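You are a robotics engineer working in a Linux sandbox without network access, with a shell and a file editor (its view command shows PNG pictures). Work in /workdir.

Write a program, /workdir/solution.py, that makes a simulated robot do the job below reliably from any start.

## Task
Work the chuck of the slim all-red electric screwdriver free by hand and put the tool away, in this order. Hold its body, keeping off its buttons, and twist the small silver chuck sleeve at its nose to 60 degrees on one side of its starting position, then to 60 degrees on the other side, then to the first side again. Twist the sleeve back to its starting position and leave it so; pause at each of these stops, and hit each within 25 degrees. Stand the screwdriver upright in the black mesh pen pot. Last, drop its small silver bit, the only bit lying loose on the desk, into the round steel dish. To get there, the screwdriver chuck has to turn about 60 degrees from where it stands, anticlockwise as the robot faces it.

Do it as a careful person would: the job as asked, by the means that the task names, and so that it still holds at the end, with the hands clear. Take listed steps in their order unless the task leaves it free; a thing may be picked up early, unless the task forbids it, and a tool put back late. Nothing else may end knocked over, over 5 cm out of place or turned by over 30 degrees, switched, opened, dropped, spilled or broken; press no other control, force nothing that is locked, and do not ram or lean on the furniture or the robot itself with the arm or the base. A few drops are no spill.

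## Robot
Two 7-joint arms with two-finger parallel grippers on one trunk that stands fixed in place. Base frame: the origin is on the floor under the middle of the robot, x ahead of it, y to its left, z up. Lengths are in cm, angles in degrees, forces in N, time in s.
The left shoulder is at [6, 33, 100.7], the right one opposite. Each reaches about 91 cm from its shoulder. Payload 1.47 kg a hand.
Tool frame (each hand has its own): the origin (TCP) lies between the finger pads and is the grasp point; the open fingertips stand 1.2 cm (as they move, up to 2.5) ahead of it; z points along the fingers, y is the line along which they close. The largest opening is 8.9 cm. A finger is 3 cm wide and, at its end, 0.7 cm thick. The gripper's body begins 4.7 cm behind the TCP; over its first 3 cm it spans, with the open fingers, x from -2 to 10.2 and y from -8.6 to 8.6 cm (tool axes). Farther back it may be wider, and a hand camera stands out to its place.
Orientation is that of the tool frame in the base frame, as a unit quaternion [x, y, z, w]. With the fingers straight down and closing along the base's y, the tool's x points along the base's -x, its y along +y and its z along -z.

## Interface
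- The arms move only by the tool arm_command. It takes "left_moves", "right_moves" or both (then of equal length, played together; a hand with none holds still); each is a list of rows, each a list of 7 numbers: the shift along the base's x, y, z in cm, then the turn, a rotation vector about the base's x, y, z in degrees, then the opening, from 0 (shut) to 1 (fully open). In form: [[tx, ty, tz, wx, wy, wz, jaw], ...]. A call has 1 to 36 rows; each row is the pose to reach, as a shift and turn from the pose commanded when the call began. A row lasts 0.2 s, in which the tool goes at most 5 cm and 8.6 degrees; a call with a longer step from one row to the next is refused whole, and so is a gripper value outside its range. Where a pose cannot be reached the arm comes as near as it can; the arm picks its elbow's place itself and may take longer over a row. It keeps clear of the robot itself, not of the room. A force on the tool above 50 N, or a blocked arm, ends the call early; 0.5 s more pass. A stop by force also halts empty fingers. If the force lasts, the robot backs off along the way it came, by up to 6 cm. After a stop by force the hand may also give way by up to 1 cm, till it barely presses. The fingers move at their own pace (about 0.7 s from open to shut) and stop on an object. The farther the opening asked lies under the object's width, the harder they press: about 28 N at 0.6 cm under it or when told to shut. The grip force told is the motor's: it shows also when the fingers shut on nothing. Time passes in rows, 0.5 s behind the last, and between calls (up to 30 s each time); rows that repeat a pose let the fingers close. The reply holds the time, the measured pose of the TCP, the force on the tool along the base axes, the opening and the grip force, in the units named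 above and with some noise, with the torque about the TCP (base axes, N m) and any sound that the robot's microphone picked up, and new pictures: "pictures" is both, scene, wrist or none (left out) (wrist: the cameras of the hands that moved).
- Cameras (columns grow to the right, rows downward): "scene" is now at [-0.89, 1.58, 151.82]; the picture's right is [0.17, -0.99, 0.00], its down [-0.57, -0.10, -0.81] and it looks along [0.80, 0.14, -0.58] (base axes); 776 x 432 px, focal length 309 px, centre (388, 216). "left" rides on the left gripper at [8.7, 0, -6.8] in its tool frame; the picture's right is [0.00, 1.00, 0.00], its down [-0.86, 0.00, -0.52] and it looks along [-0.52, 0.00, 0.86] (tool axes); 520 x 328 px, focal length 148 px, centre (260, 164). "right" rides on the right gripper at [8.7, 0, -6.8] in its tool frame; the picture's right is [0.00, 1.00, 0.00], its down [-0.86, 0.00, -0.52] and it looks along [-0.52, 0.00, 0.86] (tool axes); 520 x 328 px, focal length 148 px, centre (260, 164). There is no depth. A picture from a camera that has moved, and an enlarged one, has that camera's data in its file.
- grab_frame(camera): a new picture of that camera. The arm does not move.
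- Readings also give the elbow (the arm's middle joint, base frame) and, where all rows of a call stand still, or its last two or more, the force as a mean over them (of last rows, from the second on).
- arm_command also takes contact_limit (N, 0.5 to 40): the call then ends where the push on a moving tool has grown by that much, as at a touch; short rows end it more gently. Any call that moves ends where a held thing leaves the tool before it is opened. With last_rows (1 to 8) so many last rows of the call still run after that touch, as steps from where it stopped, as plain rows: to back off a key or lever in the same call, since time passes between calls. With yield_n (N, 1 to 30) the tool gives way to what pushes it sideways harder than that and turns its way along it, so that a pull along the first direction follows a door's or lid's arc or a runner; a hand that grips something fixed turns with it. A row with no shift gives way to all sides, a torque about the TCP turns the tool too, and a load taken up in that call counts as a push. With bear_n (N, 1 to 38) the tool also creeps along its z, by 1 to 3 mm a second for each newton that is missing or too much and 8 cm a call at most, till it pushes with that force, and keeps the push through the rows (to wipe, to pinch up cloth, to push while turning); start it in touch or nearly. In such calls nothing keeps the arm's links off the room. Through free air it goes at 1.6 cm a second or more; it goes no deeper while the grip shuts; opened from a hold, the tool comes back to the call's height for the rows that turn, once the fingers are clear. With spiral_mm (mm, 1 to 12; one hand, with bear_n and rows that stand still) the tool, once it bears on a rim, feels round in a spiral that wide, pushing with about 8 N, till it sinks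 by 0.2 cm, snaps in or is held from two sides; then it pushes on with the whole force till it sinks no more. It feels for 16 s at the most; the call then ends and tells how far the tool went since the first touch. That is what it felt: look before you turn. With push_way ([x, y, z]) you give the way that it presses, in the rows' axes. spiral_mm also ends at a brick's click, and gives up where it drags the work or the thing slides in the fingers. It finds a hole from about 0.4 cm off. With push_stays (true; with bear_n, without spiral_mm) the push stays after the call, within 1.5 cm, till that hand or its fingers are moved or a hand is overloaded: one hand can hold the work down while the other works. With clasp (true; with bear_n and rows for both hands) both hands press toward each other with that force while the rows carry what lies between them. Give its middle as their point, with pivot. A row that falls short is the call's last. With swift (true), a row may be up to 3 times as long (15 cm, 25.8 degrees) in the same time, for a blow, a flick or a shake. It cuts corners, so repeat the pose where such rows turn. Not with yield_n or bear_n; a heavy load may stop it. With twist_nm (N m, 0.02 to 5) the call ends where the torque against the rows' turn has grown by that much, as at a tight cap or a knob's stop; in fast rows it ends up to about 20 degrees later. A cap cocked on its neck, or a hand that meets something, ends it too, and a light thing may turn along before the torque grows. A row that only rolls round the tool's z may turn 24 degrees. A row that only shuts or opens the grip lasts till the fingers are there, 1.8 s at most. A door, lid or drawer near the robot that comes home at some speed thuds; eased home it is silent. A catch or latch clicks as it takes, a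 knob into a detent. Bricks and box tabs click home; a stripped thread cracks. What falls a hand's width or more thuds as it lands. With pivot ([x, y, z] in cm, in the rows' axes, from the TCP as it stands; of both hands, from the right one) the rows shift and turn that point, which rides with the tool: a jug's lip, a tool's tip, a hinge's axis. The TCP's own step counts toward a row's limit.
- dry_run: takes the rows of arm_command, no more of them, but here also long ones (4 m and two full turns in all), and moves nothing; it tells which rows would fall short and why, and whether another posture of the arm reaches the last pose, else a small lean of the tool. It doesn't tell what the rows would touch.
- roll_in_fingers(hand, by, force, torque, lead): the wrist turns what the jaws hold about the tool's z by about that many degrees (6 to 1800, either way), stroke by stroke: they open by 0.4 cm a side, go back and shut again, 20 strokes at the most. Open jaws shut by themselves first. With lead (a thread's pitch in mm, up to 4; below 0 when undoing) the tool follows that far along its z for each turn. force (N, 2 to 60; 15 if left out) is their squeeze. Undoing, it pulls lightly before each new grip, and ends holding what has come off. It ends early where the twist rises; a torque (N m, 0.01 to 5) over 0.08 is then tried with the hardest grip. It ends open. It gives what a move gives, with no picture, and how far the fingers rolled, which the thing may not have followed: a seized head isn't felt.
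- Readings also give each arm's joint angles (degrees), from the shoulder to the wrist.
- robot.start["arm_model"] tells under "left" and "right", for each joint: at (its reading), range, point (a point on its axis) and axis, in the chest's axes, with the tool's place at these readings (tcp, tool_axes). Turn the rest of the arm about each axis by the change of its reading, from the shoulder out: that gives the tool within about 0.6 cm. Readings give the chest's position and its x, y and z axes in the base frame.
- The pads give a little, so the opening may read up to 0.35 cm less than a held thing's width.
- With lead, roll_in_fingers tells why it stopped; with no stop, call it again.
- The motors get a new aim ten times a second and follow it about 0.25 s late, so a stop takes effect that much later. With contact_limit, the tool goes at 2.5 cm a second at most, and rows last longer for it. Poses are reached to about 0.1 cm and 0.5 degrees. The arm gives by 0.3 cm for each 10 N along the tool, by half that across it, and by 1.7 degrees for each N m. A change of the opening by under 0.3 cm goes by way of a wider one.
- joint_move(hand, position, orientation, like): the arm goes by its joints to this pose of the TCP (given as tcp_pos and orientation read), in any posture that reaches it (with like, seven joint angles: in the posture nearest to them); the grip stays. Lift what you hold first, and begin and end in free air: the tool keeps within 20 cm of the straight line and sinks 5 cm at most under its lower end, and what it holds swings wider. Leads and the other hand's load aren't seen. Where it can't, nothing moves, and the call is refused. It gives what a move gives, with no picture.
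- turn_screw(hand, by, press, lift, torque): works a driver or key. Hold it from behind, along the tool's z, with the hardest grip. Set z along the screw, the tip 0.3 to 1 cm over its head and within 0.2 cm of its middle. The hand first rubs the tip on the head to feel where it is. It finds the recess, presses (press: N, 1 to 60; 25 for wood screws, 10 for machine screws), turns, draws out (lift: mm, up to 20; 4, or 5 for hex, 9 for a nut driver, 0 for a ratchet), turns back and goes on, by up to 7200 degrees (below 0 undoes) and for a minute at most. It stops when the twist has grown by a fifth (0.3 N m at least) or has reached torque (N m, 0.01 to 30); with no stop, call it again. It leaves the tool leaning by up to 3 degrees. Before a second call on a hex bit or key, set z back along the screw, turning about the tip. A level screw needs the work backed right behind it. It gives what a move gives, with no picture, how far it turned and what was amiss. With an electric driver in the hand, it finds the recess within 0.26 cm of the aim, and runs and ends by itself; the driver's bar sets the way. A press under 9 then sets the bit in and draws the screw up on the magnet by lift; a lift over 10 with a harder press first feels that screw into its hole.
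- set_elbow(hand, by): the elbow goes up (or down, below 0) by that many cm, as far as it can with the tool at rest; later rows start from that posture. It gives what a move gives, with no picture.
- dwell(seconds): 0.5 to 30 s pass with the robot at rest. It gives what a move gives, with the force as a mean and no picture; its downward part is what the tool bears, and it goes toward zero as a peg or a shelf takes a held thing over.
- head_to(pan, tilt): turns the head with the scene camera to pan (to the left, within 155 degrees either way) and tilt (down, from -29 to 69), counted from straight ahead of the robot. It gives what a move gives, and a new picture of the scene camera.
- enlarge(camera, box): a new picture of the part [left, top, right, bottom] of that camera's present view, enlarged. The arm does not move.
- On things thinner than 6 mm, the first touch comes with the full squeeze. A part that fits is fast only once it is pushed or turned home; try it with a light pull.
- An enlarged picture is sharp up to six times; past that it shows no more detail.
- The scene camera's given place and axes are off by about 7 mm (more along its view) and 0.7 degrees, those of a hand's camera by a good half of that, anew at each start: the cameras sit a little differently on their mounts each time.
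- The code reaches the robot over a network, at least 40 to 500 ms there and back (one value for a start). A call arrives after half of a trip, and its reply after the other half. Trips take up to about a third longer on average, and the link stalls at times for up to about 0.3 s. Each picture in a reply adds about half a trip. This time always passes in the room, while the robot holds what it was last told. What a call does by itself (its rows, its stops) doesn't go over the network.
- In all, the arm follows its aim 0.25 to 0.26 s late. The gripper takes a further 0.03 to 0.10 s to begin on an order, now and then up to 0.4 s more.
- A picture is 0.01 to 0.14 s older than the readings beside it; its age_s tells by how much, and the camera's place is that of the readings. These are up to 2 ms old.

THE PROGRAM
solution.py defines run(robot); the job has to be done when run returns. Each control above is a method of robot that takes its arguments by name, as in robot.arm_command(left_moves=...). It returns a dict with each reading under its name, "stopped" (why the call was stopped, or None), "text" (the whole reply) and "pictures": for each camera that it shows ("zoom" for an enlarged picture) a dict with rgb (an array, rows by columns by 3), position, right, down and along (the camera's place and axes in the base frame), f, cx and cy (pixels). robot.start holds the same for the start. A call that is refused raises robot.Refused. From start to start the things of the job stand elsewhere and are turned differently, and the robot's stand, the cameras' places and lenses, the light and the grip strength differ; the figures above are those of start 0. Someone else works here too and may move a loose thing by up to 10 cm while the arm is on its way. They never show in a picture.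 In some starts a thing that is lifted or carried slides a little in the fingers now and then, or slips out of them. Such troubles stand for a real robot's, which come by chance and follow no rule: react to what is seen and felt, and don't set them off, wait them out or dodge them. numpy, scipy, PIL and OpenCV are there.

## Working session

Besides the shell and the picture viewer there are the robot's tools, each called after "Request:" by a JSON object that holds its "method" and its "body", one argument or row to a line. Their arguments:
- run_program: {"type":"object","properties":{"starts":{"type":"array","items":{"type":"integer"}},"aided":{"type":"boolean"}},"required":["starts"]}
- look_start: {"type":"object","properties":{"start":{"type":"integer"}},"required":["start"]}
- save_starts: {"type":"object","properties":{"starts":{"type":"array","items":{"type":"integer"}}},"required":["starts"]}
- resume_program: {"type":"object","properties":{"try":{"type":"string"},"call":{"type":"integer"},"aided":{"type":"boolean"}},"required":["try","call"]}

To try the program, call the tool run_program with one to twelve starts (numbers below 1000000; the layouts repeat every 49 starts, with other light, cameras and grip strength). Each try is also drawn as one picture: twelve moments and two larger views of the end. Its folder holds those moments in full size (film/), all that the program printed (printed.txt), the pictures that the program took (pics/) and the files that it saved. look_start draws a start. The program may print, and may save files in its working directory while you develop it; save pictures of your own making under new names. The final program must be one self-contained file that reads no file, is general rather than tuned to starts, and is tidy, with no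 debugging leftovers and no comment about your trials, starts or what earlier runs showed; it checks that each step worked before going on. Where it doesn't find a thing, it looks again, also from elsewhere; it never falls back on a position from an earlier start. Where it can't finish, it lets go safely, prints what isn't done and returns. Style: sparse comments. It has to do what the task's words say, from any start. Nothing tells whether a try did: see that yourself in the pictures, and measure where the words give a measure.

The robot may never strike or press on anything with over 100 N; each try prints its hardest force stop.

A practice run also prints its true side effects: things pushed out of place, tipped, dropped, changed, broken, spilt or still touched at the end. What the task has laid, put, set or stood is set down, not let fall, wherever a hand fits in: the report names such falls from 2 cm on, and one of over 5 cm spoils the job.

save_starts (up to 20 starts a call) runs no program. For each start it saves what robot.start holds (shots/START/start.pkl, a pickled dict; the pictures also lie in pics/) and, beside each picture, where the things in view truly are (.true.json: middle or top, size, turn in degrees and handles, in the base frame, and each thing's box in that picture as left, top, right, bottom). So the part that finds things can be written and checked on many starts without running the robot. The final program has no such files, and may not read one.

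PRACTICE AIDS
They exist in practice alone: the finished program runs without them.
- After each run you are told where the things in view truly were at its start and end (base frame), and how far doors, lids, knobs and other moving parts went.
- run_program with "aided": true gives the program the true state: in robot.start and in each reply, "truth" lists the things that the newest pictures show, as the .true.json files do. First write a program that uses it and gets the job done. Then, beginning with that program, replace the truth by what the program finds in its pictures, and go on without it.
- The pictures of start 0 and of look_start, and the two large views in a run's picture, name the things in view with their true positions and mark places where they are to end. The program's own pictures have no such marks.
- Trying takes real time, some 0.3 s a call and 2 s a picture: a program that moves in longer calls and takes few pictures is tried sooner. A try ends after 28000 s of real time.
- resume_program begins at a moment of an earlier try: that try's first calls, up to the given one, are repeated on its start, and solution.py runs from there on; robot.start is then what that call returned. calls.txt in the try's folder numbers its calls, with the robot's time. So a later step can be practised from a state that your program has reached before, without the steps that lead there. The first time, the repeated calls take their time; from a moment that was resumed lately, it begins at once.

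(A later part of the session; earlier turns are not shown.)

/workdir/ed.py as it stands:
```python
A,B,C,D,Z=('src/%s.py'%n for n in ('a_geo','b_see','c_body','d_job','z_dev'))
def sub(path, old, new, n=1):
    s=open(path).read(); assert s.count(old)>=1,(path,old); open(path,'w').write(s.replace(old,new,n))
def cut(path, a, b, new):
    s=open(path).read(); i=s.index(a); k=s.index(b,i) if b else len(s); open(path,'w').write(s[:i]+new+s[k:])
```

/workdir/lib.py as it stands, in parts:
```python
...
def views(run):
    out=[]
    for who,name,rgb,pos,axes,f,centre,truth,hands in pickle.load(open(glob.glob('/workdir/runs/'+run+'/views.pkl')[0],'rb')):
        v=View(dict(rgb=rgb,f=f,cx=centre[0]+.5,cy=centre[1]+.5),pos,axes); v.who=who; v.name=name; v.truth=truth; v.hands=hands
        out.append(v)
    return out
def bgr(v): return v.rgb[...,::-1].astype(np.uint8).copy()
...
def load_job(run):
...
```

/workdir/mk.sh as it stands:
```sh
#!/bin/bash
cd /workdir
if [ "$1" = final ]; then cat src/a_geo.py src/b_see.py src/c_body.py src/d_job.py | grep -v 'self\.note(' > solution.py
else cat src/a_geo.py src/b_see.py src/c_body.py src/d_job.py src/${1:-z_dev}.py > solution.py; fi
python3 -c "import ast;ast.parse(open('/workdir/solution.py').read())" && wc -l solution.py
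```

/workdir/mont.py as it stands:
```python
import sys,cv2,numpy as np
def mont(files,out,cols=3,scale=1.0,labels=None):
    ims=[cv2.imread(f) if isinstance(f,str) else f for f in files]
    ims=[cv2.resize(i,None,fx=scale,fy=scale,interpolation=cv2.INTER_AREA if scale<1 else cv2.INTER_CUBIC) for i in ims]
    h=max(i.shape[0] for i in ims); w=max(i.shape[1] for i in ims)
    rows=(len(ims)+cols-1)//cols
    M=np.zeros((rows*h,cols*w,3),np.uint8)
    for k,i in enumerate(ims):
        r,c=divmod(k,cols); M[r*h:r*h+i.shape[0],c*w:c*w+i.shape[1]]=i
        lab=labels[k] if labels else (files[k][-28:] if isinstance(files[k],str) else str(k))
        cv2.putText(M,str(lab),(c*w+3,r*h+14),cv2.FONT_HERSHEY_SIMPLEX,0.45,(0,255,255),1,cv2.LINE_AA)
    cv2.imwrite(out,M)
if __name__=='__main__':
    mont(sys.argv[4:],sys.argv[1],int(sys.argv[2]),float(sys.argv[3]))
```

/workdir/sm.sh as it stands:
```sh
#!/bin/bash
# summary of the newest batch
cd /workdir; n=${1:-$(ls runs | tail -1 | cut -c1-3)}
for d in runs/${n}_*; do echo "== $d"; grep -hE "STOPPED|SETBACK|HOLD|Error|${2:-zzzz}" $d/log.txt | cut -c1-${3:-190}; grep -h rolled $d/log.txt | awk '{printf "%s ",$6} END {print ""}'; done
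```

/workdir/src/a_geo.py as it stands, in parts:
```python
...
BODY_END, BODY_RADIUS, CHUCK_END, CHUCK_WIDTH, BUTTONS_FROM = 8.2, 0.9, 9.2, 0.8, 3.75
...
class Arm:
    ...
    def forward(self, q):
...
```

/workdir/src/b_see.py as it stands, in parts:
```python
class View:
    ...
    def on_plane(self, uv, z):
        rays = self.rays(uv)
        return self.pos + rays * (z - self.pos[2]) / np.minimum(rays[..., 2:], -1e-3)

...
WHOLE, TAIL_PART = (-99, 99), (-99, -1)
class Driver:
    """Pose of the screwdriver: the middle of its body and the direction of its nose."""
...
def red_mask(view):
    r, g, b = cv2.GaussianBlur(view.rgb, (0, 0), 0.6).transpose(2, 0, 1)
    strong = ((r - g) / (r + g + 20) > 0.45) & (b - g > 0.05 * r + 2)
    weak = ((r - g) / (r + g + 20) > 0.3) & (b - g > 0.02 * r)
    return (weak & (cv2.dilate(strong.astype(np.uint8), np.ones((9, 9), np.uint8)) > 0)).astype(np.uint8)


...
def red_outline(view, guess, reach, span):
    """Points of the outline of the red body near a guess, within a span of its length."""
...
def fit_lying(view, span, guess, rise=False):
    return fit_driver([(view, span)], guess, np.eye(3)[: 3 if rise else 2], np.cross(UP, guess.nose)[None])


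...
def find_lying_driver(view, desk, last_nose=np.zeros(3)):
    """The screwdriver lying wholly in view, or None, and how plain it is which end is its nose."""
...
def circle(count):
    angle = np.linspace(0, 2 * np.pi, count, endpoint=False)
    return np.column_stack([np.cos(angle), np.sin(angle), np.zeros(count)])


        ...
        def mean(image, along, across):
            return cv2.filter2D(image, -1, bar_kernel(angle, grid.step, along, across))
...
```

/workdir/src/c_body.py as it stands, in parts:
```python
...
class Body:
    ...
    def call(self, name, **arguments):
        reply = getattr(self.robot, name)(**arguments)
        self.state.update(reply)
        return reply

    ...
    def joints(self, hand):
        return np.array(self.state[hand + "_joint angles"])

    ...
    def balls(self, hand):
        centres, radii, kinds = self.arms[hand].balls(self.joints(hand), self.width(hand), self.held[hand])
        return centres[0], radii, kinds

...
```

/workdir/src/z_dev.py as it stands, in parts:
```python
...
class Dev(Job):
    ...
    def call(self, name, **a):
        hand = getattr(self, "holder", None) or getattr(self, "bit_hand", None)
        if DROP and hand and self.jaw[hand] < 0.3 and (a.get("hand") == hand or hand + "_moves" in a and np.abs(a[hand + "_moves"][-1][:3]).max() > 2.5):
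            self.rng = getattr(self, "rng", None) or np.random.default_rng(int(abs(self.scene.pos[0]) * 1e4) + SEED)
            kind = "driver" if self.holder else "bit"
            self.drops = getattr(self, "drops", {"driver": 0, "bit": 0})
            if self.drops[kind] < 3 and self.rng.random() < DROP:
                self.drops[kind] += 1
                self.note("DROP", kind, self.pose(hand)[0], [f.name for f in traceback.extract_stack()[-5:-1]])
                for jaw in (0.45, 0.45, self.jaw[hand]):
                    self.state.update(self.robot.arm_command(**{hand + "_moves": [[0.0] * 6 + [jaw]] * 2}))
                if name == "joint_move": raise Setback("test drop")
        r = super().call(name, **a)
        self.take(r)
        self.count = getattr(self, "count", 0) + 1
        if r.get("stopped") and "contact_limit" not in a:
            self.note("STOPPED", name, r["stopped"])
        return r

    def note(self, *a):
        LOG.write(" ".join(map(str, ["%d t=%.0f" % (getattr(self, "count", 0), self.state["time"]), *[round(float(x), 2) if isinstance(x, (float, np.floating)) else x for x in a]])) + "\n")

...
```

Request:
{"method": "run_program", "body": {
  "starts": [25,26,20,0,1,30],
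  "aided": true
}}

```text
start 25: the program ran to its end; ended at 269 s after 174 calls; force stops 0; side effects: none; picture: runs/025_start25/film.png
truly, at the start (base frame, cm): red electric screwdriver middle [45.0, 1.0, 75.9], turned 107.0 degrees; pen pot top [54.8, -19.6, 75.4], turned -68.0 degrees; dish top [58.7, 47.9, 76.4], turned 145.0 degrees; pen pot middle [54.8, -19.6, 79.9], turned -68.0 degrees; black adapter plug middle [74.5, -10.6, 75.4], turned -160.0 degrees; marker pen middle [72.5, -26.0, 75.9], turned -84.0 degrees; steel parts dish middle [58.7, 47.9, 77.1], turned 145.0 degrees
truly, at the end (base frame, cm): fitted cross bit middle [58.7, 48.2, 76.6], turned -61.0 degrees; dish top [58.7, 47.9, 76.4], turned 145.0 degrees; steel parts dish middle [58.7, 47.9, 77.1], turned 145.0 degrees
truly, parts that move: screwdriver chuck turns from 0 (shut) to 360 (open) degrees: 0 at the start, -59.9 to 59.9 on the way, -0.1 at the end; keyboard space key slides from 0 (shut) to 3 (open) mm: -0 at the start, -0 to -0 on the way, -0 at the end; mouse menu button slides from 0 (shut) to 1 (open) mm: -0 at the start, -0 to -0 on the way, -0 at the end; keyboard second shift key slides from 0 (shut) to 3 (open) mm: -0 at the start, -0 to -0 on the way, -0 at the end; keyboard enter key slides from 0 (shut) to 3 (open) mm: -0 at the start, -0 to -0 on the way, -0 at the end; keyboard backslash key slides from 0 (shut) to 3 (open) mm: -0 at the start, -0 to -0 on the way, -0 at the end; keyboard backspace key slides from 0 (shut) to 3 (open) mm: -0 at the start, -0 to -0 on the way, -0 at the end; keyboard right arrow key slides from 0 (shut) to 3 (open) mm: -0 at the start, -0 to -0 on the way, -0 at the end
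Setback: the left arm was stopped: stopped (left hand): the held thing left the tool; the commanded pose is now the measured one.
The chuck is worked free, the screwdriver stands in the pot and the bit lies in the dish.

start 26: the program ran to its end; ended at 203 s after 138 calls; force stops 0; side effects: none; picture: runs/025_start26/film.png
truly, at the start (base frame, cm): red electric screwdriver middle [53.6, -8.0, 75.9], turned -120.0 degrees; pen pot top [53.0, -23.8, 75.4], turned -59.0 degrees; dish top [54.9, 32.3, 76.4], turned -3.0 degrees; pen pot middle [53.0, -23.8, 79.9], turned -59.0 degrees; steel parts dish middle [54.9, 32.3, 77.1], turned -3.0 degrees
truly, at the end (base frame, cm): red electric screwdriver middle [53.2, -22.6, 83.6], turned 56.0 degrees; pen pot top [53.0, -23.8, 75.4], turned -59.0 degrees; fitted cross bit middle [54.8, 32.0, 76.6], turned -61.0 degrees; dish top [54.9, 32.3, 76.4], turned -3.0 degrees
truly, parts that move: screwdriver chuck turns from 0 (shut) to 360 (open) degrees: 0 at the start, -59.7 to 60 on the way, 0.3 at the end; screwdriver tighten button slides from 0 (shut) to 1 (open) mm: -0 at the start, -0 to -0 on the way, -0 at the end; screwdriver loosen button slides from 0 (shut) to 1 (open) mm: -0 at the start, -0 to -0 on the way, -0 at the end; keyboard enter key slides from 0 (shut) to 3 (open) mm: -0 at the start, -0 to -0 on the way, -0 at the end; keyboard right arrow key slides from 0 (shut) to 3 (open) mm: -0 at the start, -0 to -0 on the way, -0 at the end; mouse main button slides from 0 (shut) to 1 (open) mm: -0 at the start, -0 to -0 on the way, -0 at the end; keyboard down arrow key slides from 0 (shut) to 3 (open) mm: -0 at the start, -0 to -0 on the way, -0 at the end;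 keyboard page down key slides from 0 (shut) to 3 (open) mm: -0 at the start, -0 to -0 on the way, -0 at the end
The chuck is worked free, the screwdriver stands in the pot and the bit lies in the dish.

start 20: the program ran to its end; ended at 184 s after 129 calls; force stops 0; side effects: none; picture: runs/025_start20/film.png
truly, at the start (base frame, cm): red electric screwdriver middle [73.4, -8.4, 75.9], turned -103.0 degrees; pen pot top [70.2, -28.6, 75.4], turned -49.0 degrees; dish top [58.4, 43.2, 76.4], turned -22.0 degrees; steel parts dish middle [58.4, 43.2, 77.1], turned -22.0 degrees; pen pot middle [70.2, -28.6, 79.9], turned -49.0 degrees
truly, at the end (base frame, cm): red electric screwdriver middle [70.0, -28.3, 83.6], turned -37.0 degrees; pen pot top [70.1, -28.9, 75.4], turned -49.0 degrees; fitted cross bit middle [56.6, 42.6, 76.6], turned -60.0 degrees; dish top [58.4, 43.2, 76.4], turned -22.0 degrees; steel parts dish middle [58.4, 43.2, 77.1], turned -22.0 degrees
truly, parts that move: screwdriver chuck turns from 0 (shut) to 360 (open) degrees: 0 at the start, -59.8 to 59.8 on the way, 0.1 at the end; screwdriver tighten button slides from 0 (shut) to 1 (open) mm: -0 at the start, -0 to -0 on the way, -0 at the end; screwdriver loosen button slides from 0 (shut) to 1 (open) mm: -0 at the start, -0 to -0 on the way, -0 at the end; mouse main button slides from 0 (shut) to 1 (open) mm: -0 at the start, -0 to -0 on the way, -0 at the end; keyboard right arrow key slides from 0 (shut) to 3 (open) mm: -0 at the start, -0 to -0 on the way, -0 at the end; keyboard page down key slides from 0 (shut) to 3 (open) mm: -0 at the start, -0 to -0 on the way, -0 at the end; mouse menu button slides from 0 (shut) to 1 (open) mm: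 -0 at the start, -0 to -0 on the way, -0 at the end; mouse wheel turns from 0 (shut) to 360 (open) degrees: 0 at the start, 0 to 0 on the way, 0 at the end
The chuck is worked free, the screwdriver stands in the pot and the bit lies in the dish.

start 0: the program ran to its end; ended at 182 s after 134 calls; force stops 0; side effects: none; picture: runs/025_start0/film.png
truly, at the start (base frame, cm): red electric screwdriver middle [66.1, 2.0, 75.9], turned -159.0 degrees; pen pot top [72.8, -17.4, 75.4], turned -84.0 degrees; dish top [67.5, 31.9, 76.4], turned -133.0 degrees; pen pot middle [72.8, -17.4, 79.9], turned -84.0 degrees; steel parts dish middle [67.5, 31.9, 77.1], turned -133.0 degrees
truly, at the end (base frame, cm): red electric screwdriver middle [73.6, -17.8, 83.6], turned 63.0 degrees; pen pot top [72.8, -17.4, 75.4], turned -84.0 degrees; fitted cross bit middle [67.0, 31.9, 76.6], turned -61.0 degrees; dish top [67.5, 31.9, 76.4], turned -133.0 degrees
truly, parts that move: screwdriver chuck turns from 0 (shut) to 360 (open) degrees: 0 at the start, -60 to 59.9 on the way, -0.1 at the end; screwdriver tighten button slides from 0 (shut) to 1 (open) mm: -0 at the start, -0 to -0 on the way, -0 at the end; screwdriver loosen button slides from 0 (shut) to 1 (open) mm: -0 at the start, -0 to -0 on the way, -0 at the end; keyboard enter key slides from 0 (shut) to 3 (open) mm: -0 at the start, -0 to -0 on the way, -0 at the end; keyboard backspace key slides from 0 (shut) to 3 (open) mm: -0 at the start, -0 to -0 on the way, -0 at the end; keyboard right arrow key slides from 0 (shut) to 3 (open) mm: -0 at the start, -0 to -0 on the way, -0 at the end; mouse menu button slides from 0 (shut) to 1 (open) mm: -0 at the start, -0 to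 -0 on the way, -0 at the end; mouse main button slides from 0 (shut) to 1 (open) mm: -0 at the start, -0 to -0 on the way, -0 at the end
The chuck is worked free, the screwdriver stands in the pot and the bit lies in the dish.

start 1: the program ran to its end; ended at 180 s after 139 calls; force stops 0; side effects: none; picture: runs/025_start1/film.png
truly, at the start (base frame, cm): red electric screwdriver middle [60.0, 4.8, 75.9], turned -126.0 degrees; pen pot top [59.0, -13.7, 75.4], turned 6.0 degrees; dish top [53.3, 40.7, 76.4], turned 57.0 degrees; steel parts dish middle [53.3, 40.7, 77.1], turned 57.0 degrees; pen pot middle [59.0, -13.7, 79.9], turned 6.0 degrees; drive adapter cable middle [75.7, 38.3, 75.5]; keyboard space key middle [81.5, 34.3, 77.1], slid to -0.0 (shut 0.0, open 0.3)
truly, at the end (base frame, cm): red electric screwdriver middle [59.5, -14.4, 83.6], turned -109.0 degrees; pen pot top [58.9, -13.7, 75.4], turned 7.0 degrees; fitted cross bit middle [53.3, 40.4, 76.6], turned -61.0 degrees; dish top [53.3, 40.7, 76.4], turned 57.0 degrees; steel parts dish middle [53.3, 40.7, 77.1], turned 57.0 degrees
truly, parts that move: keyboard space key slides from 0 (shut) to 3 (open) mm: -0 at the start, -0 to -0 on the way, -0 at the end; keyboard second alt key slides from 0 (shut) to 3 (open) mm: -0 at the start, -0 to -0 on the way, -0 at the end; keyboard fn key slides from 0 (shut) to 3 (open) mm: -0 at the start, -0 to -0 on the way, -0 at the end; keyboard second control key slides from 0 (shut) to 3 (open) mm: -0 at the start, -0 to -0 on the way, -0 at the end; keyboard left arrow key slides from 0 (shut) to 3 (open) mm: -0 at the start, -0 to -0 on the way, -0 at the end; keyboard down arrow key slides from 0 (shut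) to 3 (open) mm: -0 at the start, -0 to -0 on the way, -0 at the end; screwdriver chuck turns from 0 (shut) to 360 (open) degrees: 0 at the start, -60.4 to 59.8 on the way, -0.6 at the end; screwdriver tighten button slides from 0 (shut) to 1 (open) mm: -0 at the start, -0 to -0 on the way, -0 at the end
The chuck is worked free, the screwdriver stands in the pot and the bit lies in the dish.

start 30: the program ran to its end; ended at 206 s after 156 calls; force stops 0; side effects: none; picture: runs/025_start30/film.png
truly, at the start (base frame, cm): red electric screwdriver middle [63.4, -18.5, 75.9], turned -178.0 degrees; pen pot top [50.0, -33.7, 75.4], turned -114.0 degrees; dish top [52.9, 23.5, 76.4], turned -135.0 degrees; pen pot middle [50.0, -33.7, 79.9], turned -114.0 degrees; steel parts dish middle [52.9, 23.5, 77.1], turned -135.0 degrees; keyboard down arrow key middle [76.4, 14.7, 77.1], slid to -0.0 (shut 0.0, open 0.3); keyboard left arrow key middle [76.4, 16.6, 77.1], slid to -0.0 (shut 0.0, open 0.3); keyboard right arrow key middle [76.4, 12.8, 77.1], slid to -0.0 (shut 0.0, open 0.3); keyboard second alt key middle [76.5, 22.4, 77.1], slid to -0.0 (shut 0.0, open 0.3); drive adapter cable middle [70.7, 33.3, 75.5]; keyboard up arrow key middle [78.3, 14.7, 77.2], slid to -0.0 (shut 0.0, open 0.3); keyboard second shift key middle [78.3, 17.3, 77.2], slid to -0.0 (shut 0.0, open 0.3); marker pen middle [72.5, -31.0, 75.9], turned -84.0 degrees
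truly, at the end (base frame, cm): red electric screwdriver middle [50.1, -33.0, 83.6], turned 63.0 degrees; pen pot top [50.0, -33.7, 75.4], turned -114.0 degrees; fitted cross bit middle [52.7, 23.0, 76.6], turned -61.0 degrees; dish top [52.9, 23.5, 76.4], turned -135.0 degrees; pen pot middle [50.0, -33.7, 79.9], turned -114.0 degrees
truly, parts that move: keyboard down arrow key slides from 0 (shut) to 3 (open) mm: -0 at the start, -0 to -0 on the way, -0 at the end; keyboard left arrow key slides from 0 (shut) to 3 (open) mm: -0 at the start, -0 to -0 on the way, -0 at the end; keyboard right arrow key slides from 0 (shut) to 3 (open) mm: -0 at the start, -0 to -0 on the way, -0 at the end; keyboard second alt key slides from 0 (shut) to 3 (open) mm: -0 at the start, -0 to -0 on the way, -0 at the end; keyboard up arrow key slides from 0 (shut) to 3 (open) mm: -0 at the start, -0 to -0 on the way, -0 at the end; keyboard second shift key slides from 0 (shut) to 3 (open) mm: -0 at the start, -0 to -0 on the way, -0 at the end; keyboard second control key slides from 0 (shut) to 3 (open) mm: -0 at the start, -0 to -0 on the way, -0 at the end; keyboard fn key slides from 0 (shut) to 3 (open) mm: -0 at the start, -0 to -0 on the way, -0 at the end
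Setback: the pot is out of reach.
The chuck is worked free, the screwdriver stands in the pot and the bit lies in the dish.
```

```bash
cd /workdir && ./sm.sh 025 'ROUTE|TRUTH|lay' 170
```

```text
== runs/025_start0
40 t=44 ROUTE go_to_station n=3 hz=226 zmax=14 zmean=11 xmin=63 n=3 hz=347 zmax=14 zmean=12 xmin=61 cpu 0.35
76 t=104 ROUTE <genexpr> n=4 hz=889 zmax=23 zmean=17 xmin=63 n=3 hz=1631 zmax=24 zmean=22 xmin=63 cpu 0.34
118 t=159 ROUTE reach n=3 hz=443 zmax=11 zmean=9 xmin=62 n=1 hz=400 zmax=10 zmean=10 xmin=62 cpu 0.32
59.9 -60.0 59.6 -0.2 
== runs/025_start1
40 t=43 ROUTE go_to_station n=3 hz=295 zmax=14 zmean=10 xmin=59 n=1 hz=212 zmax=11 zmean=9 xmin=59 cpu 0.34
78 t=103 ROUTE <genexpr> n=6 hz=1194 zmax=22 zmean=16 xmin=53 n=4 hz=3008 zmax=25 zmean=23 xmin=55 cpu 0.39
123 t=157 ROUTE reach n=4 hz=542 zmax=11 zmean=8 xmin=53 n=1 hz=548 zmax=10 zmean=10 xmin=53 cpu 0.36
59.8 -60.4 59.2 -0.6 
== runs/025_start20
39 t=45 ROUTE go_to_station n=3 hz=371 zmax=14 zmean=10 xmin=61 n=3 hz=885 zmax=14 zmean=12 xmin=61 cpu 0.36
75 t=106 ROUTE <genexpr> n=2 hz=1705 zmax=23 zmean=20 xmin=61 n=3 hz=2886 zmax=24 zmean=22 xmin=61 cpu 0.36
114 t=160 ROUTE reach n=3 hz=578 zmax=11 zmean=9 xmin=57 n=1 hz=583 zmax=10 zmean=10 xmin=57 cpu 0.36
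59.8 -59.7 59.5 0.0 
== runs/025_start25
39 t=54 ROUTE go_to_station n=5 hz=735 zmax=14 zmean=9 xmin=44 n=3 hz=1646 zmax=14 zmean=12 xmin=44 cpu 0.33
81 t=130 ROUTE <genexpr> n=2 hz=1126 zmax=24 zmean=20 xmin=53 n=3 hz=1806 zmax=24 zmean=22 xmin=53 cpu 0.38
84 t=136 HOLD MOVED 0.7 {'middle': array([ 0.92, -0.01,  3.37]), 'nose': array([-0.83,  0.  , -0.55])}
122 t=191 ROUTE reach n=4 hz=572 zmax=11 zmean=8 xmin=52 n=1 hz=575 zmax=10 zmean=10 xmin=52 cpu 0.34
126 t=197 STOPPED joint_move stopped (left hand): the held thing left the tool; the commanded pose is now the measured one
126 t=197 SETBACK the left arm was stopped: stopped (left hand): the held thing left the tool; the commanded pose is now the measured one [('left', 2.21, array([62.58, 35
129 t=198 TRUTH ('red elect', [55.1, -20.4, 83.6], 90, 61.0) ('fitted cr', [63.8, 32.3, 75.2], 90, -88.0)
161 t=245 ROUTE reach n=1 hz=475 zmax=10 zmean=10 xmin=59 n=1 hz=475 zmax=10 zmean=10 xmin=59 cpu 0.29
59.9 -59.9 59.6 -0.2 
== runs/025_start26
41 t=48 ROUTE go_to_station n=3 hz=410 zmax=14 zmean=11 xmin=53 n=3 hz=665 zmax=14 zmean=12 xmin=53 cpu 0.34
42 t=51 ROUTE go_to_station n=2 hz=370 zmax=14 zmean=12 xmin=52 n=3 hz=615 zmax=13 zmean=12 xmin=52 cpu 0.35
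42 t=51 ROUTE go_to_station n=2 hz=381 zmax=14 zmean=12 xmin=52 n=1 hz=296 zmax=11 zmean=10 xmin=52 cpu 0.36
42 t=51 ROUTE go_to_station n=2 hz=381 zmax=14 zmean=12 xmin=52 n=1 hz=296 zmax=11 zmean=10 xmin=52 cpu 0.35
42 t=51 ROUTE go_to_station n=3 hz=325 zmax=14 zmean=11 xmin=52 n=1 hz=272 zmax=11 zmean=10 xmin=52 cpu 0.37
80 t=120 ROUTE <genexpr> n=4 hz=1931 zmax=23 zmean=18 xmin=52 n=3 hz=2743 zmax=24 zmean=21 xmin=52 cpu 0.33
121 t=180 ROUTE reach n=1 hz=411 zmax=10 zmean=10 xmin=55 n=1 hz=411 zmax=10 zmean=10 xmin=55 cpu 0.33
60.0 -59.7 59.9 0.3 
== runs/025_start30
42 t=45 ROUTE go_to_station n=4 hz=409 zmax=14 zmean=10 xmin=53 n=2 hz=884 zmax=12 zmean=10 xmin=53 cpu 0.34
81 t=111 ROUTE <genexpr> n=6 hz=2244 zmax=23 zmean=16 xmin=48 n=4 hz=4385 zmax=26 zmean=23 xmin=48 cpu 0.37
82 t=114 ROUTE <genexpr> n=3 hz=1990 zmax=23 zmean=19 xmin=46 n=3 hz=3678 zmax=25 zmean=22 xmin=46 cpu 0.36
82 t=114 ROUTE <genexpr> n=5 hz=2106 zmax=23 zmean=16 xmin=50 n=3 hz=3171 zmax=23 zmean=20 xmin=50 cpu 0.34
82 t=114 ROUTE <genexpr> n=3 hz=1857 zmax=23 zmean=18 xmin=44 n=3 hz=3327 zmax=25 zmean=22 xmin=44 cpu 0.33
82 t=114 SETBACK the pot is out of reach [('left', 3.01, array([ 30.14,  54.99, 107.69])), ('right', 1.78, array([52.93, -0.08, 89.  ]))]
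85 t=118 TRUTH ('red elect', [54.6, 0.7, 86.8], 77, 18.0) ('fitted cr', [51.6, 10.0, 75.2], 90, -90.0)
91 t=122 ROUTE <genexpr> n=6 hz=2163 zmax=23 zmean=16 xmin=48 n=3 hz=2986 zmax=22 zmean=19 xmin=48 cpu 0.37
102 t=136 HOLD MOVED 0.51 {'middle': array([0.64, 0.03, 3.15]), 'nose': array([-0.83, -0.01, -0.56])}
138 t=183 ROUTE reach n=1 hz=416 zmax=10 zmean=10 xmin=52 n=1 hz=416 zmax=10 zmean=10 xmin=52 cpu 0.33
60.3 -59.6 60.3 0.4 
```

```bash
cd /workdir && grep -n -i "refus" runs/025_start26/calls.txt runs/025_start30/calls.txt | cut -c1-420 | head; sed -n 40,50p runs/025_start26/calls.txt | cut -c1-300
```

```text
40 48.0 s arm_command
41 48.2 s enlarge
42 50.6 s joint_move
43 56.0 s joint_move
44 58.8 s joint_move
45 60.0 s joint_move
46 60.2 s enlarge
47 62.0 s arm_command
48 64.7 s joint_move
49 67.3 s joint_move
50 69.3 s arm_command
```

```bash
cd /workdir && python3 - <<'EOF'
exec(open('ed.py').read())
sub(Z,'''        r = super().call(name, **a)
''','''        try:
            r = super().call(name, **a)
        except self.robot.Refused as e:
            self.note("REFUSED", name, str(e)[:400], *([self.joints(a["hand"]), np.array(a["like"]), np.array(a["position"])] if name == "joint_move" else []))
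            raise
        if name == "joint_move" and not r["stopped"] and np.abs(self.joints(a["hand"]) - a["like"]).max() > 6:
            self.note("POSTURE", self.joints(a["hand"]) - a["like"])
''')
EOF
sed -i 's/STOPPED|SETBACK/STOPPED|REFUSED|POSTURE|SETBACK/' sm.sh; ./mk.sh
```

```text
1682 solution.py
```

Request:
{"method": "run_program", "body": {
  "starts": [26,30],
  "aided": true
}}

```text
start 26: the program ran to its end; ended at 201 s after 137 calls; force stops 0; side effects: none; picture: runs/026_start26/film.png
truly, at the start (base frame, cm): red electric screwdriver middle [53.6, -8.0, 75.9], turned -120.0 degrees; pen pot top [53.0, -23.8, 75.4], turned -59.0 degrees; dish top [54.9, 32.3, 76.4], turned -3.0 degrees; pen pot middle [53.0, -23.8, 79.9], turned -59.0 degrees; steel parts dish middle [54.9, 32.3, 77.1], turned -3.0 degrees
truly, at the end (base frame, cm): red electric screwdriver middle [53.1, -22.9, 83.6], turned 79.0 degrees; pen pot top [53.0, -23.9, 75.4], turned -58.0 degrees; fitted cross bit middle [54.8, 32.3, 76.6], turned -62.0 degrees; dish top [54.9, 32.3, 76.4], turned -3.0 degrees
truly, parts that move: screwdriver chuck turns from 0 (shut) to 360 (open) degrees: 0 at the start, -60.8 to 59.8 on the way, -0.2 at the end; screwdriver tighten button slides from 0 (shut) to 1 (open) mm: -0 at the start, -0 to -0 on the way, -0 at the end; screwdriver loosen button slides from 0 (shut) to 1 (open) mm: -0 at the start, -0 to -0 on the way, -0 at the end; keyboard second shift key slides from 0 (shut) to 3 (open) mm: -0 at the start, -0 to -0 on the way, -0 at the end; keyboard enter key slides from 0 (shut) to 3 (open) mm: -0 at the start, -0 to -0 on the way, -0 at the end; mouse menu button slides from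 0 (shut) to 1 (open) mm: -0 at the start, -0 to -0 on the way, -0 at the end; mouse main button slides from 0 (shut) to 1 (open) mm: -0 at the start, -0 to -0 on the way, -0 at the end; keyboard right arrow key slides from 0 (shut) to 3 (open) mm: -0 at the start, -0 to -0 on the way, -0 at the end
The chuck is worked free, the screwdriver stands in the pot and the bit lies in the dish.

start 30: the program ran to its end; ended at 921 s after 721 calls; force stops 0; side effects: none; picture: runs/026_start30/film.png
truly, at the start (base frame, cm): red electric screwdriver middle [63.4, -18.5, 75.9], turned -178.0 degrees; pen pot top [50.0, -33.7, 75.4], turned -114.0 degrees; dish top [52.9, 23.5, 76.4], turned -135.0 degrees; pen pot middle [50.0, -33.7, 79.9], turned -114.0 degrees; steel parts dish middle [52.9, 23.5, 77.1], turned -135.0 degrees; keyboard down arrow key middle [76.4, 14.7, 77.1], slid to -0.0 (shut 0.0, open 0.3); keyboard left arrow key middle [76.4, 16.6, 77.1], slid to -0.0 (shut 0.0, open 0.3); keyboard right arrow key middle [76.4, 12.8, 77.1], slid to -0.0 (shut 0.0, open 0.3); keyboard second alt key middle [76.5, 22.4, 77.1], slid to -0.0 (shut 0.0, open 0.3); drive adapter cable middle [70.7, 33.3, 75.5]; keyboard up arrow key middle [78.3, 14.7, 77.2], slid to -0.0 (shut 0.0, open 0.3); keyboard second shift key middle [78.3, 17.3, 77.2], slid to -0.0 (shut 0.0, open 0.3); marker pen middle [72.5, -31.0, 75.9], turned -84.0 degrees
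truly, at the end (base frame, cm): red electric screwdriver middle [49.8, -34.3, 83.6], turned 93.0 degrees; pen pot top [50.2, -33.7, 75.4], turned -116.0 degrees; fitted cross bit middle [53.0, 23.4, 76.6], turned -60.0 degrees; dish top [54.3, 25.0, 76.4], turned -136.0 degrees; pen pot middle [50.2, -33.7, 79.9], turned -116.0 degrees
truly, parts that move: keyboard down arrow key slides from 0 (shut) to 3 (open) mm: -0 at the start, -0 to -0 on the way, -0 at the end; keyboard left arrow key slides from 0 (shut) to 3 (open) mm: -0 at the start, -0 to -0 on the way, -0 at the end; keyboard right arrow key slides from 0 (shut) to 3 (open) mm: -0 at the start, -0 to -0 on the way, -0 at the end; keyboard second alt key slides from 0 (shut) to 3 (open) mm: -0 at the start, -0 to -0 on the way, -0 at the end; keyboard up arrow key slides from 0 (shut) to 3 (open) mm: -0 at the start, -0 to -0 on the way, -0 at the end; keyboard second shift key slides from 0 (shut) to 3 (open) mm: -0 at the start, -0 to -0 on the way, -0 at the end; keyboard second control key slides from 0 (shut) to 3 (open) mm: -0 at the start, -0 to -0 on the way, -0 at the end; keyboard fn key slides from 0 (shut) to 3 (open) mm: -0 at the start, -0 to -0 on the way, -0 at the end
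Setback: the pot is out of reach.
Setback: the pot is out of reach.
Setback: the screwdriver could not be taken.
Setback: the screwdriver could not be taken.
Setback: the screwdriver could not be taken.
Setback: the screwdriver could not be taken.
Setback: the screwdriver could not be taken.
Setback: the screwdriver could not be taken.
Setback: the screwdriver could not be taken.
Setback: the screwdriver could not be taken.
Setback: the screwdriver could not be taken.
The chuck is worked free, the screwdriver stands in the pot and the bit lies in the dish.
```

```bash
cd /workdir && ./sm.sh 026 'TRUTH|lay' 600
```

```text
== runs/026_start26
42 t=51 REFUSED joint_move it found no way there; nothing moved [  10.7   11.2   16.2  133.4   77.6   15.3 -108.9] [ 10.89  23.44   6.46 111.44  72.03  47.79  27.8 ] [58.79 -3.36 88.99]
42 t=51 REFUSED joint_move it found no way there; nothing moved [  10.7   11.2   16.2  133.4   77.6   15.3 -108.9] [ 16.33  16.44  10.23 121.56 102.97  24.71  20.1 ] [57.89 -3.11 88.99]
42 t=51 REFUSED joint_move it found no way there; nothing moved [  10.7   11.2   16.2  133.4   77.6   15.3 -108.9] [ 10.95  23.41   6.42 111.45  72.03  47.76  27.83] [58.77 -3.35 88.99]
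42 t=51 REFUSED joint_move it found no way there; nothing moved [  10.7   11.2   16.2  133.4   77.6   15.3 -108.9] [ 10.95  23.41   6.42 111.45  72.03  47.76  27.83] [58.77 -3.35 88.99]
42 t=51 REFUSED joint_move it found no way there; nothing moved [  10.7   11.2   16.2  133.4   77.6   15.3 -108.9] [ 19.22  21.3   11.01 118.47  85.26  23.87  33.28] [56.23  0.14 85.84]
59.7 -60.8 59.8 -0.2 
== runs/026_start30
82 t=114 REFUSED joint_move it found no way there; nothing moved [ 47.2  16.6   1.9 127.5  73.6 -16.7 126.1] [ 17.11  16.27   9.64 118.39  58.66  38.9   85.12] [52.88  0.   89.  ]
82 t=114 REFUSED joint_move it found no way there; nothing moved [ 47.2  16.6   1.9 127.5  73.6 -16.7 126.1] [ 20.1   14.13   9.08 121.88  63.79  31.68  88.01] [52.81  0.03 89.  ]
82 t=114 REFUSED joint_move it found no way there; nothing moved [ 47.2  16.6   1.9 127.5  73.6 -16.7 126.1] [ 17.73  18.22   7.37 114.9   54.85  45.17  81.84] [52.81  0.03 89.  ]
82 t=114 REFUSED joint_move it found no way there; nothing moved [ 47.2  16.6   1.9 127.5  73.6 -16.7 126.1] [ 16.63  18.26   8.57 114.94  54.53  44.94  82.11] [52.81  0.03 89.  ]
82 t=114 SETBACK the pot is out of reach [('left', 2.97, array([ 30.08,  54.94, 107.73])), ('right', 1.81, array([52.83,  0.03, 89.01]))]
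85 t=118 TRUTH ('red elect', [54.4, 0.8, 86.5], 78, 18.0) ('fitted cr', [51.6, 10.0, 75.2], 90, -90.0)
92 t=123 REFUSED joint_move it found no way there; nothing moved [ 47.1  16.6   1.9 127.4  73.6 -16.7 126.1] [ 20.03  14.23   9.07 121.75  63.79  31.68  88.01] [52.91  0.   89.  ]
92 t=123 REFUSED joint_move it found no way there; nothing moved [ 47.1  16.6   1.9 127.4  73.6 -16.7 126.1] [ 17.1   16.19   9.73 118.56  59.05  38.53  84.83] [52.91  0.   89.  ]
92 t=123 REFUSED joint_move it found no way there; nothing moved [ 47.1  16.6   1.9 127.4  73.6 -16.7 126.1] [ 17.35  -8.25  -1.12 148.22  68.15  21.77  93.46] [ 48.57 -18.54  89.  ]
92 t=123 REFUSED joint_move it found no way there; nothing moved [ 47.1  16.6   1.9 127.4  73.6 -16.7 126.1] [ 16.57  18.36   8.55 114.81  54.53  44.94  82.11] [52.91  0.   89.  ]
92 t=123 SETBACK the pot is out of reach [('left', 3.4, array([ 30.06,  54.97, 107.73])), ('right', 1.81, array([52.9 ,  0.01, 89.01]))]
95 t=130 TRUTH ('red elect', [54.4, 0.8, 86.5], 78, 18.0) ('fitted cr', [51.6, 10.0, 75.2], 90, -90.0)
101 t=133 ROUTE lay_down n=1 hz=327 zmax=14 zmean=10 xmin=53 n=1 hz=327 zmax=14 zmean=10 xmin=53 cpu 0.38
102 t=142 lay {'middle': array([60. ,  5. , 75.9]), 'nose': array([-0.43, -0.9 ,  0.  ])}
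154 t=216 SETBACK the screwdriver could not be taken [('left', 3.4, array([ 30.04,  54.98, 107.71])), ('right', 8.88, array([ 29.98, -54.99, 107.7 ]))]
156 t=219 TRUTH ('red elect', [60.1, 5.1, 75.9], 0, -115.0) ('fitted cr', [51.6, 10.0, 75.2], 90, -90.0)
209 t=285 SETBACK the screwdriver could not be taken [('left', 3.4, array([ 30.01,  55.03, 107.7 ])), ('right', 8.88, array([ 30.05, -54.98, 107.64]))]
211 t=288 TRUTH ('red elect', [60.1, 5.1, 75.9], 0, -115.0) ('fitted cr', [51.6, 10.0, 75.2], 90, -90.0)
264 t=355 SETBACK the screwdriver could not be taken [('left', 3.4, array([ 30.03,  55.  , 107.7 ])), ('right', 8.88, array([ 29.97, -54.97, 107.69]))]
266 t=358 TRUTH ('red elect', [60.1, 5.1, 75.9], 0, -115.0) ('fitted cr', [51.6, 10.0, 75.2], 90, -90.0)
319 t=426 SETBACK the screwdriver could not be taken [('left', 3.4, array([ 30.01,  55.03, 107.7 ])), ('right', 8.88, array([ 30.03, -54.93, 107.67]))]
321 t=428 TRUTH ('red elect', [60.1, 5.1, 75.9], 0, -115.0) ('fitted cr', [51.6, 10.0, 75.2], 90, -90.0)
374 t=498 SETBACK the screwdriver could not be taken [('left', 3.4, array([ 30.02,  55.02, 107.7 ])), ('right', 8.88, array([ 30.04, -54.93, 107.61]))]
376 t=500 TRUTH ('red elect', [60.1, 5.1, 75.9], 0, -115.0) ('fitted cr', [51.6, 10.0, 75.2], 90, -90.0)
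429 t=570 SETBACK the screwdriver could not be taken [('left', 3.4, array([ 30.02,  55.03, 107.7 ])), ('right', 8.88, array([ 30.03, -54.94, 107.69]))]
431 t=572 TRUTH ('red elect', [60.1, 5.1, 75.9], 0, -115.0) ('fitted cr', [51.6, 10.0, 75.2], 90, -90.0)
484 t=640 SETBACK the screwdriver could not be taken [('left', 3.4, array([ 30.02,  55.  , 107.7 ])), ('right', 8.88, array([ 29.95, -55.04, 107.73]))]
486 t=642 TRUTH ('red elect', [60.1, 5.1, 75.9], 0, -115.0) ('fitted cr', [51.6, 10.0, 75.2], 90, -90.0)
539 t=711 SETBACK the screwdriver could not be taken [('left', 3.4, array([ 30.01,  55.03, 107.7 ])), ('right', 8.88, array([ 30.01, -54.93, 107.65]))]
541 t=714 TRUTH ('red elect', [60.1, 5.1, 75.9], 0, -115.0) ('fitted cr', [51.6, 10.0, 75.2], 90, -90.0)
594 t=780 SETBACK the screwdriver could not be taken [('left', 3.4, array([ 30.02,  55.01, 107.7 ])), ('right', 8.88, array([ 29.96, -55.01, 107.65]))]
596 t=782 TRUTH ('red elect', [60.1, 5.1, 75.9], 0, -115.0) ('fitted cr', [51.6, 10.0, 75.2], 90, -90.0)
60.0 -59.6 60.1 0.3 
```

```bash
cd /workdir && awk '$1>=100 && $1<=160' runs/026_start30/log.txt | cut -c1-170; awk '$1>=590' runs/026_start30/log.txt | cut -c1-170 | head -30
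```

```text
101 t=133 ROUTE lay_down n=1 hz=327 zmax=14 zmean=10 xmin=53 n=1 hz=327 zmax=14 zmean=10 xmin=53 cpu 0.38
102 t=142 lay {'middle': array([60. ,  5. , 75.9]), 'nose': array([-0.43, -0.9 ,  0.  ])}
109 t=153 see_driver scene mid [-2.57 -0.18 -0.  ]
114 t=160 see_driver right None
118 t=166 see_driver scene mid [-2.57 -0.18 -0.  ]
123 t=173 see_driver right None
127 t=178 see_driver scene mid [-2.57 -0.18 -0.  ]
132 t=186 see_driver right None
136 t=191 see_driver scene mid [-2.57 -0.18 -0.  ]
141 t=198 see_driver right None
145 t=203 see_driver scene mid [-2.57 -0.18 -0.  ]
150 t=211 see_driver right None
154 t=216 see_driver scene mid [-2.57 -0.17 -0.  ]
154 t=216 SETBACK the screwdriver could not be taken [('left', 3.4, array([ 30.04,  54.98, 107.71])), ('right', 8.88, array([ 29.98, -54.99, 107.7 ]))]
156 t=219 TRUTH ('red elect', [60.1, 5.1, 75.9], 0, -115.0) ('fitted cr', [51.6, 10.0, 75.2], 90, -90.0)
590 t=775 see_driver right None
594 t=780 see_driver scene mid [-2.39  0.14 -0.  ]
594 t=780 SETBACK the screwdriver could not be taken [('left', 3.4, array([ 30.02,  55.01, 107.7 ])), ('right', 8.88, array([ 29.96, -55.01, 107.65]))]
596 t=782 TRUTH ('red elect', [60.1, 5.1, 75.9], 0, -115.0) ('fitted cr', [51.6, 10.0, 75.2], 90, -90.0)
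602 t=787 see_driver scene mid [-2.39  0.14 -0.  ]
604 t=787 see_driver scene mid [-2.39  0.14 -0.  ]
610 t=796 see_driver right mid [0.04 0.13 0.19]
614 t=796 see dish right [0.14 0.07]
614 t=796 grip right (35, 1.7) 2.5 True
618 t=805 see_tail mid [-0.02  0.08  0.19]
620 t=807 see_tail mid [0.02 0.07 0.19]
622 t=810 touch level 74.99 seen 75.19
626 t=814 hold w=1.79 mid [-0.01 -0.   -0.03]
626 t=814 picked right
630 t=814 ROUTE <genexpr> n=4 hz=1276 zmax=23 zmean=15 xmin=51 n=4 hz=3407 zmax=25 zmean=22 xmin=51 cpu 0.42
635 t=823 hold w=1.79 mid [ 0.05 -0.01 -0.03]
637 t=823 see pot right [0.39 0.24]
639 t=825 hold w=1.79 mid [-0.05 -0.01 -0.08]
641 t=825 see pot right [0.27 0.13]
643 t=834 lowered True [ 0.02 -0.01 -0.02] [0.3 0.3 0.8]
655 t=844 see_bit scene [-1.84  0.3  -0.  ]
661 t=854 see_bit left [ 0.02 -0.15 -0.  ]
665 t=854 see dish left [-0.26 -0.26]
666 t=859 aside [-0. -0.  0.]
671 t=868 bit shut [ 0.04 -0.13  0.15] 2.31 [-0.3  0.2  0.6]
678 t=875 see_bit left [ 0.06  0.01 -0.  ]
682 t=875 see dish left [-0.03  0.16]
687 t=881 see_bit left [ 0.11 -0.02 -0.  ]
691 t=881 see dish left [ 0.12 -0.07]
692 t=886 aside [-2.71 -2.21  0.  ]
```

```bash
cd /workdir && cat > t1.py <<'EOF'
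exec(open('lib.py').read())
vs=views('026_start30'); j=load_job('026_start30')
sel=[v for v in vs if v.who[-1]=='see_driver' and v.name=='right']
print(len(sel),[v.size for v in sel[:6]])
ims=[bgr(v) for v in (sel[2],sel[3],sel[-2],sel[-1])]
for v in (sel[2],sel[3],sel[-2],sel[-1]): print(v.hands['right'][0], find_lying_driver(v,75.0))
cv2.imwrite('m.png',np.vstack([np.hstack([cv2.resize(i,(640,404)) for i in ims[:2]]),np.hstack([cv2.resize(i,(640,404)) for i in ims[2:]])]))
arm=j.arms['right']; held=Driver([0.6,0,3.15],[-0.83,0,-0.56])
for a,b in (([10.7,11.2,16.2,133.4,77.6,15.3,-108.9],[10.89,23.44,6.46,111.44,72.03,47.79,27.8]),([10.7,11.2,16.2,133.4,77.6,15.3,-108.9],[19.22,21.3,11.01,118.47,85.26,23.87,33.28]),
  ([47.2,16.6,1.9,127.5,73.6,-16.7,126.1],[17.11,16.27,9.64,118.39,58.66,38.9,85.12]),([47.2,16.6,1.9,127.5,73.6,-16.7,126.1],[17.35,-8.25,-1.12,148.22,68.15,21.77,93.46])):
    q=np.linspace(a,b,9); p,R,pts,ax=arm.forward(q); c,r,k=arm.balls(q,1.8,held)
    print('tcp z',p[:,2]); print(' wrist z',pts[:,5,2]); print(' elbow',pts[0,3],pts[-1,3])
    for kind in range(5): print('  ',kind,(c[...,2]-r)[:,k==kind].min(1)-75)
    print('  tool z', R[0,:,2],R[-1,:,2])
EOF
python3 t1.py
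```

```text
49 [array([520, 328]), array([520, 328]), array([520, 328]), array([520, 328]), array([520, 328]), array([520, 328])]
[56.77  3.26 89.96] (None, 0.0)
[56.8   3.18 90.03] (None, 0.0)
[56.85  3.51 90.  ] (<__main__.Driver object at 0x7fc68c43f950>, np.float64(0.8233251571655273))
[56.85  3.51 90.  ] (<__main__.Driver object at 0x7fc68c43ee10>, np.float64(0.8628764152526855))
tcp z [84.42 84.87 85.37 85.92 86.5  87.11 87.73 88.35 88.97]
 wrist z [105.26 105.52 105.76 105.98 106.19 106.39 106.57 106.75 106.91]
 elbow [ 16.18 -29.58 128.45] [ 22.03 -29.31 125.49]
   0 [ 6.52  6.85  7.19  7.72  8.42  9.18  9.62 10.19 10.89]
   1 [5.96 6.34 7.26 7.32 6.76 6.01 5.23 4.58 4.2 ]
   2 [11.1  10.88 10.23  9.79  9.66  9.91 10.57 10.47  9.56]
   3 [22.26 22.52 22.76 22.98 23.19 23.39 23.57 23.75 23.91]
   4 [17.69 17.69 17.69 17.69 17.69 17.69 17.69 17.69 17.69]
  tool z [ 0.33  0.5  -0.8 ] [ 0.09  0.79 -0.6 ]
tcp z [84.42 84.58 84.75 84.92 85.1  85.27 85.45 85.64 85.82]
 wrist z [105.26 105.3  105.33 105.34 105.34 105.33 105.3  105.26 105.2 ]
 elbow [ 16.18 -29.58 128.45] [ 20.25 -26.96 126.11]
   0 [6.52 6.57 6.58 6.71 6.98 7.32 7.31 7.44 7.7 ]
   1 [5.96 6.12 6.72 6.06 5.07 3.89 2.66 1.58 0.79]
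   2 [11.1  10.7   9.82  9.11  8.67  8.57  8.84  8.65  7.47]
   3 [22.26 22.3  22.33 22.34 22.34 22.33 22.3  22.26 22.2 ]
   4 [17.69 17.69 17.69 17.69 17.69 17.69 17.69 17.69 17.69]
  tool z [ 0.33  0.5  -0.8 ] [ 0.27  0.67 -0.69]
tcp z [88.95 88.32 87.89 87.65 87.59 87.71 87.99 88.42 89.  ]
 wrist z [104.08 104.64 105.22 105.81 106.41 107.03 107.65 108.29 108.94]
 elbow [ 14.98 -23.04 127.27] [ 18.33 -28.28 127.36]
   0 [11.13 10.47 10.01  9.74  9.66  9.76 10.03 10.46 11.04]
   1 [3.23 2.6  2.19 1.97 1.93 2.07 2.35 2.79 3.36]
   2 [10.76 10.54 10.41 10.36 10.39 10.48 10.64 10.86 11.16]
   3 [21.08 21.64 22.22 22.81 23.41 24.03 24.65 25.29 25.94]
   4 [17.69 17.69 17.69 17.69 17.69 17.69 17.69 17.69 17.69]
  tool z [ 0.61  0.3  -0.73] [ 0.04  0.66 -0.75]
tcp z [88.95 88.94 88.92 88.91 88.9  88.9  88.91 88.94 88.99]
 wrist z [104.08 105.   105.84 106.61 107.3  107.9  108.42 108.85 109.2 ]
 elbow [ 14.98 -23.04 127.27] [  6.98 -32.8  130.44]
   0 [11.13 11.1  11.07 11.04 11.01 10.99 10.99 11.   11.03]
   1 [3.23 3.21 3.21 3.22 3.23 3.25 3.27 3.31 3.37]
   2 [10.76 11.11 11.4  11.64 11.83 11.95 12.01 12.02 11.97]
   3 [21.08 22.   22.84 23.61 24.3  24.9  25.42 25.85 26.2 ]
   4 [17.69 17.69 17.69 17.69 17.69 17.69 17.69 17.69 17.69]
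  tool z [ 0.61  0.3  -0.73] [ 0.38  0.47 -0.8 ]
```

View /workdir/m.png

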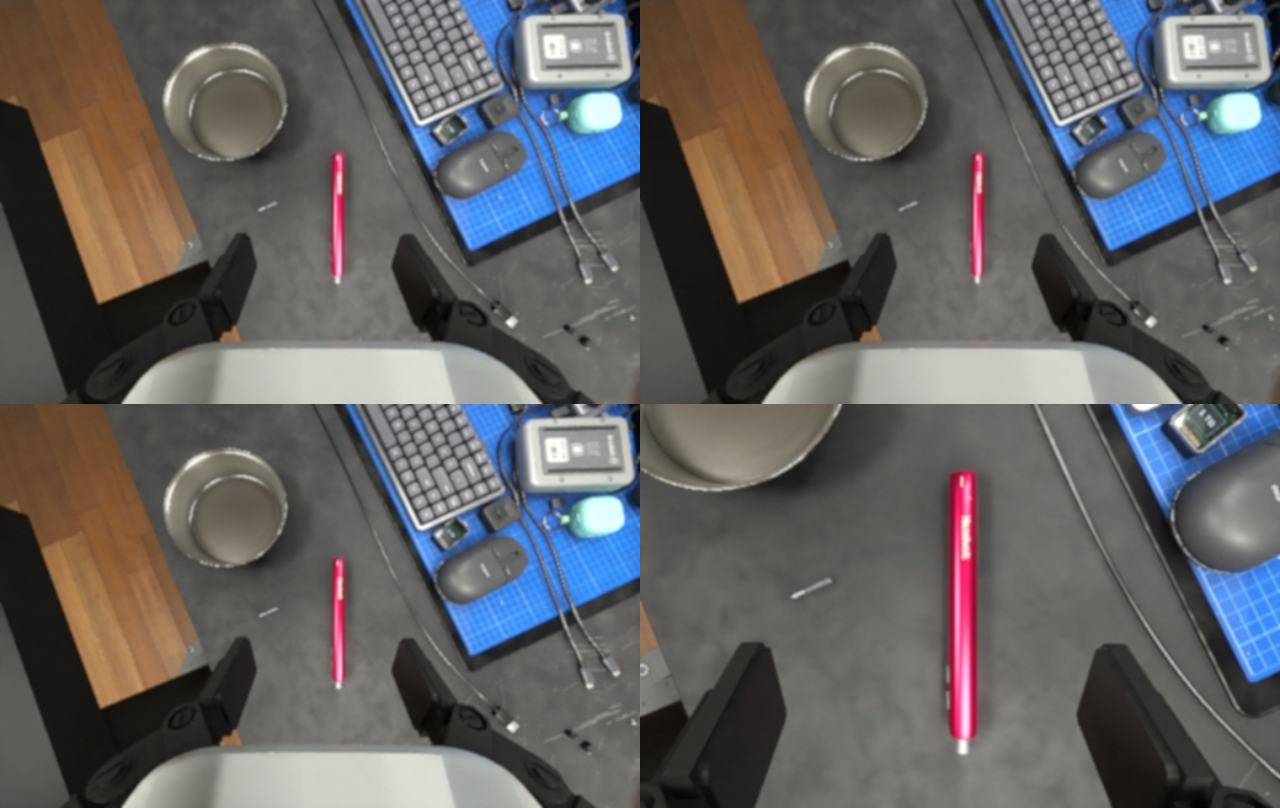

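```bash
cd /workdir && cat > t1.py <<'EOF'
exec(open('lib.py').read())
vs=views('026_start30')
sel=[v for v in vs if v.who[-1]=='see_driver' and v.name=='right']
ims=[]
for view in (sel[2],sel[3],sel[-2]):
    red = cv2.morphologyEx(red_mask(view), cv2.MORPH_CLOSE, np.ones((3, 3), np.uint8))
    count, labels, stats, _ = cv2.connectedComponentsWithStats(red)
    print(stats[1:])
    for label in np.argsort(-stats[1:, cv2.CC_STAT_AREA])[:2] + 1:
        points = view.on_plane(np.argwhere(labels == label)[:, ::-1], 75 + BODY_RADIUS)
        middle = points.mean(0)
        axes = np.linalg.svd(points - middle, full_matrices=False)[2]
        low, high = np.percentile((points - middle) @ axes.T, [0.3, 99.7], axis=0)
        print((high-low)[:2])
        g=Driver(middle + axes[0] * (low[0] + high[0]) / 2, axes[0])
        uv=red_outline(view,g,1.5,WHOLE); print(len(uv), fit_lying(view,WHOLE,g,True))
        im=cv2.resize(bgr(view)[110:240,250:300],None,fx=6,fy=6,interpolation=cv2.INTER_NEAREST)
        for p in uv: cv2.circle(im,tuple(((p-[250,110]+.5)*6).astype(int)),1,(0,255,0),-1)
        ims+=[im,cv2.cvtColor(cv2.resize(red[110:240,250:300]*255,None,fx=6,fy=6,interpolation=cv2.INTER_NEAREST),cv2.COLOR_GRAY2BGR)]
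        break
cv2.imwrite('m.png',np.hstack(ims)[:,:1500])
EOF
python3 t1.py
```

```text
[[269 124  11  73 545]
 [269 201   5  22  94]]
[12.28  1.91]
152 <__main__.Driver object at 0x7f5d2cf8e030>
[[269 124  11  73 599]
 [269 198   5  25 109]]
[12.3   1.84]
174 <__main__.Driver object at 0x7f5d2cf8e630>
[[270 126  11  99 709]]
[16.32  1.78]
169 <__main__.Driver object at 0x7f5d2cf8e090>
```

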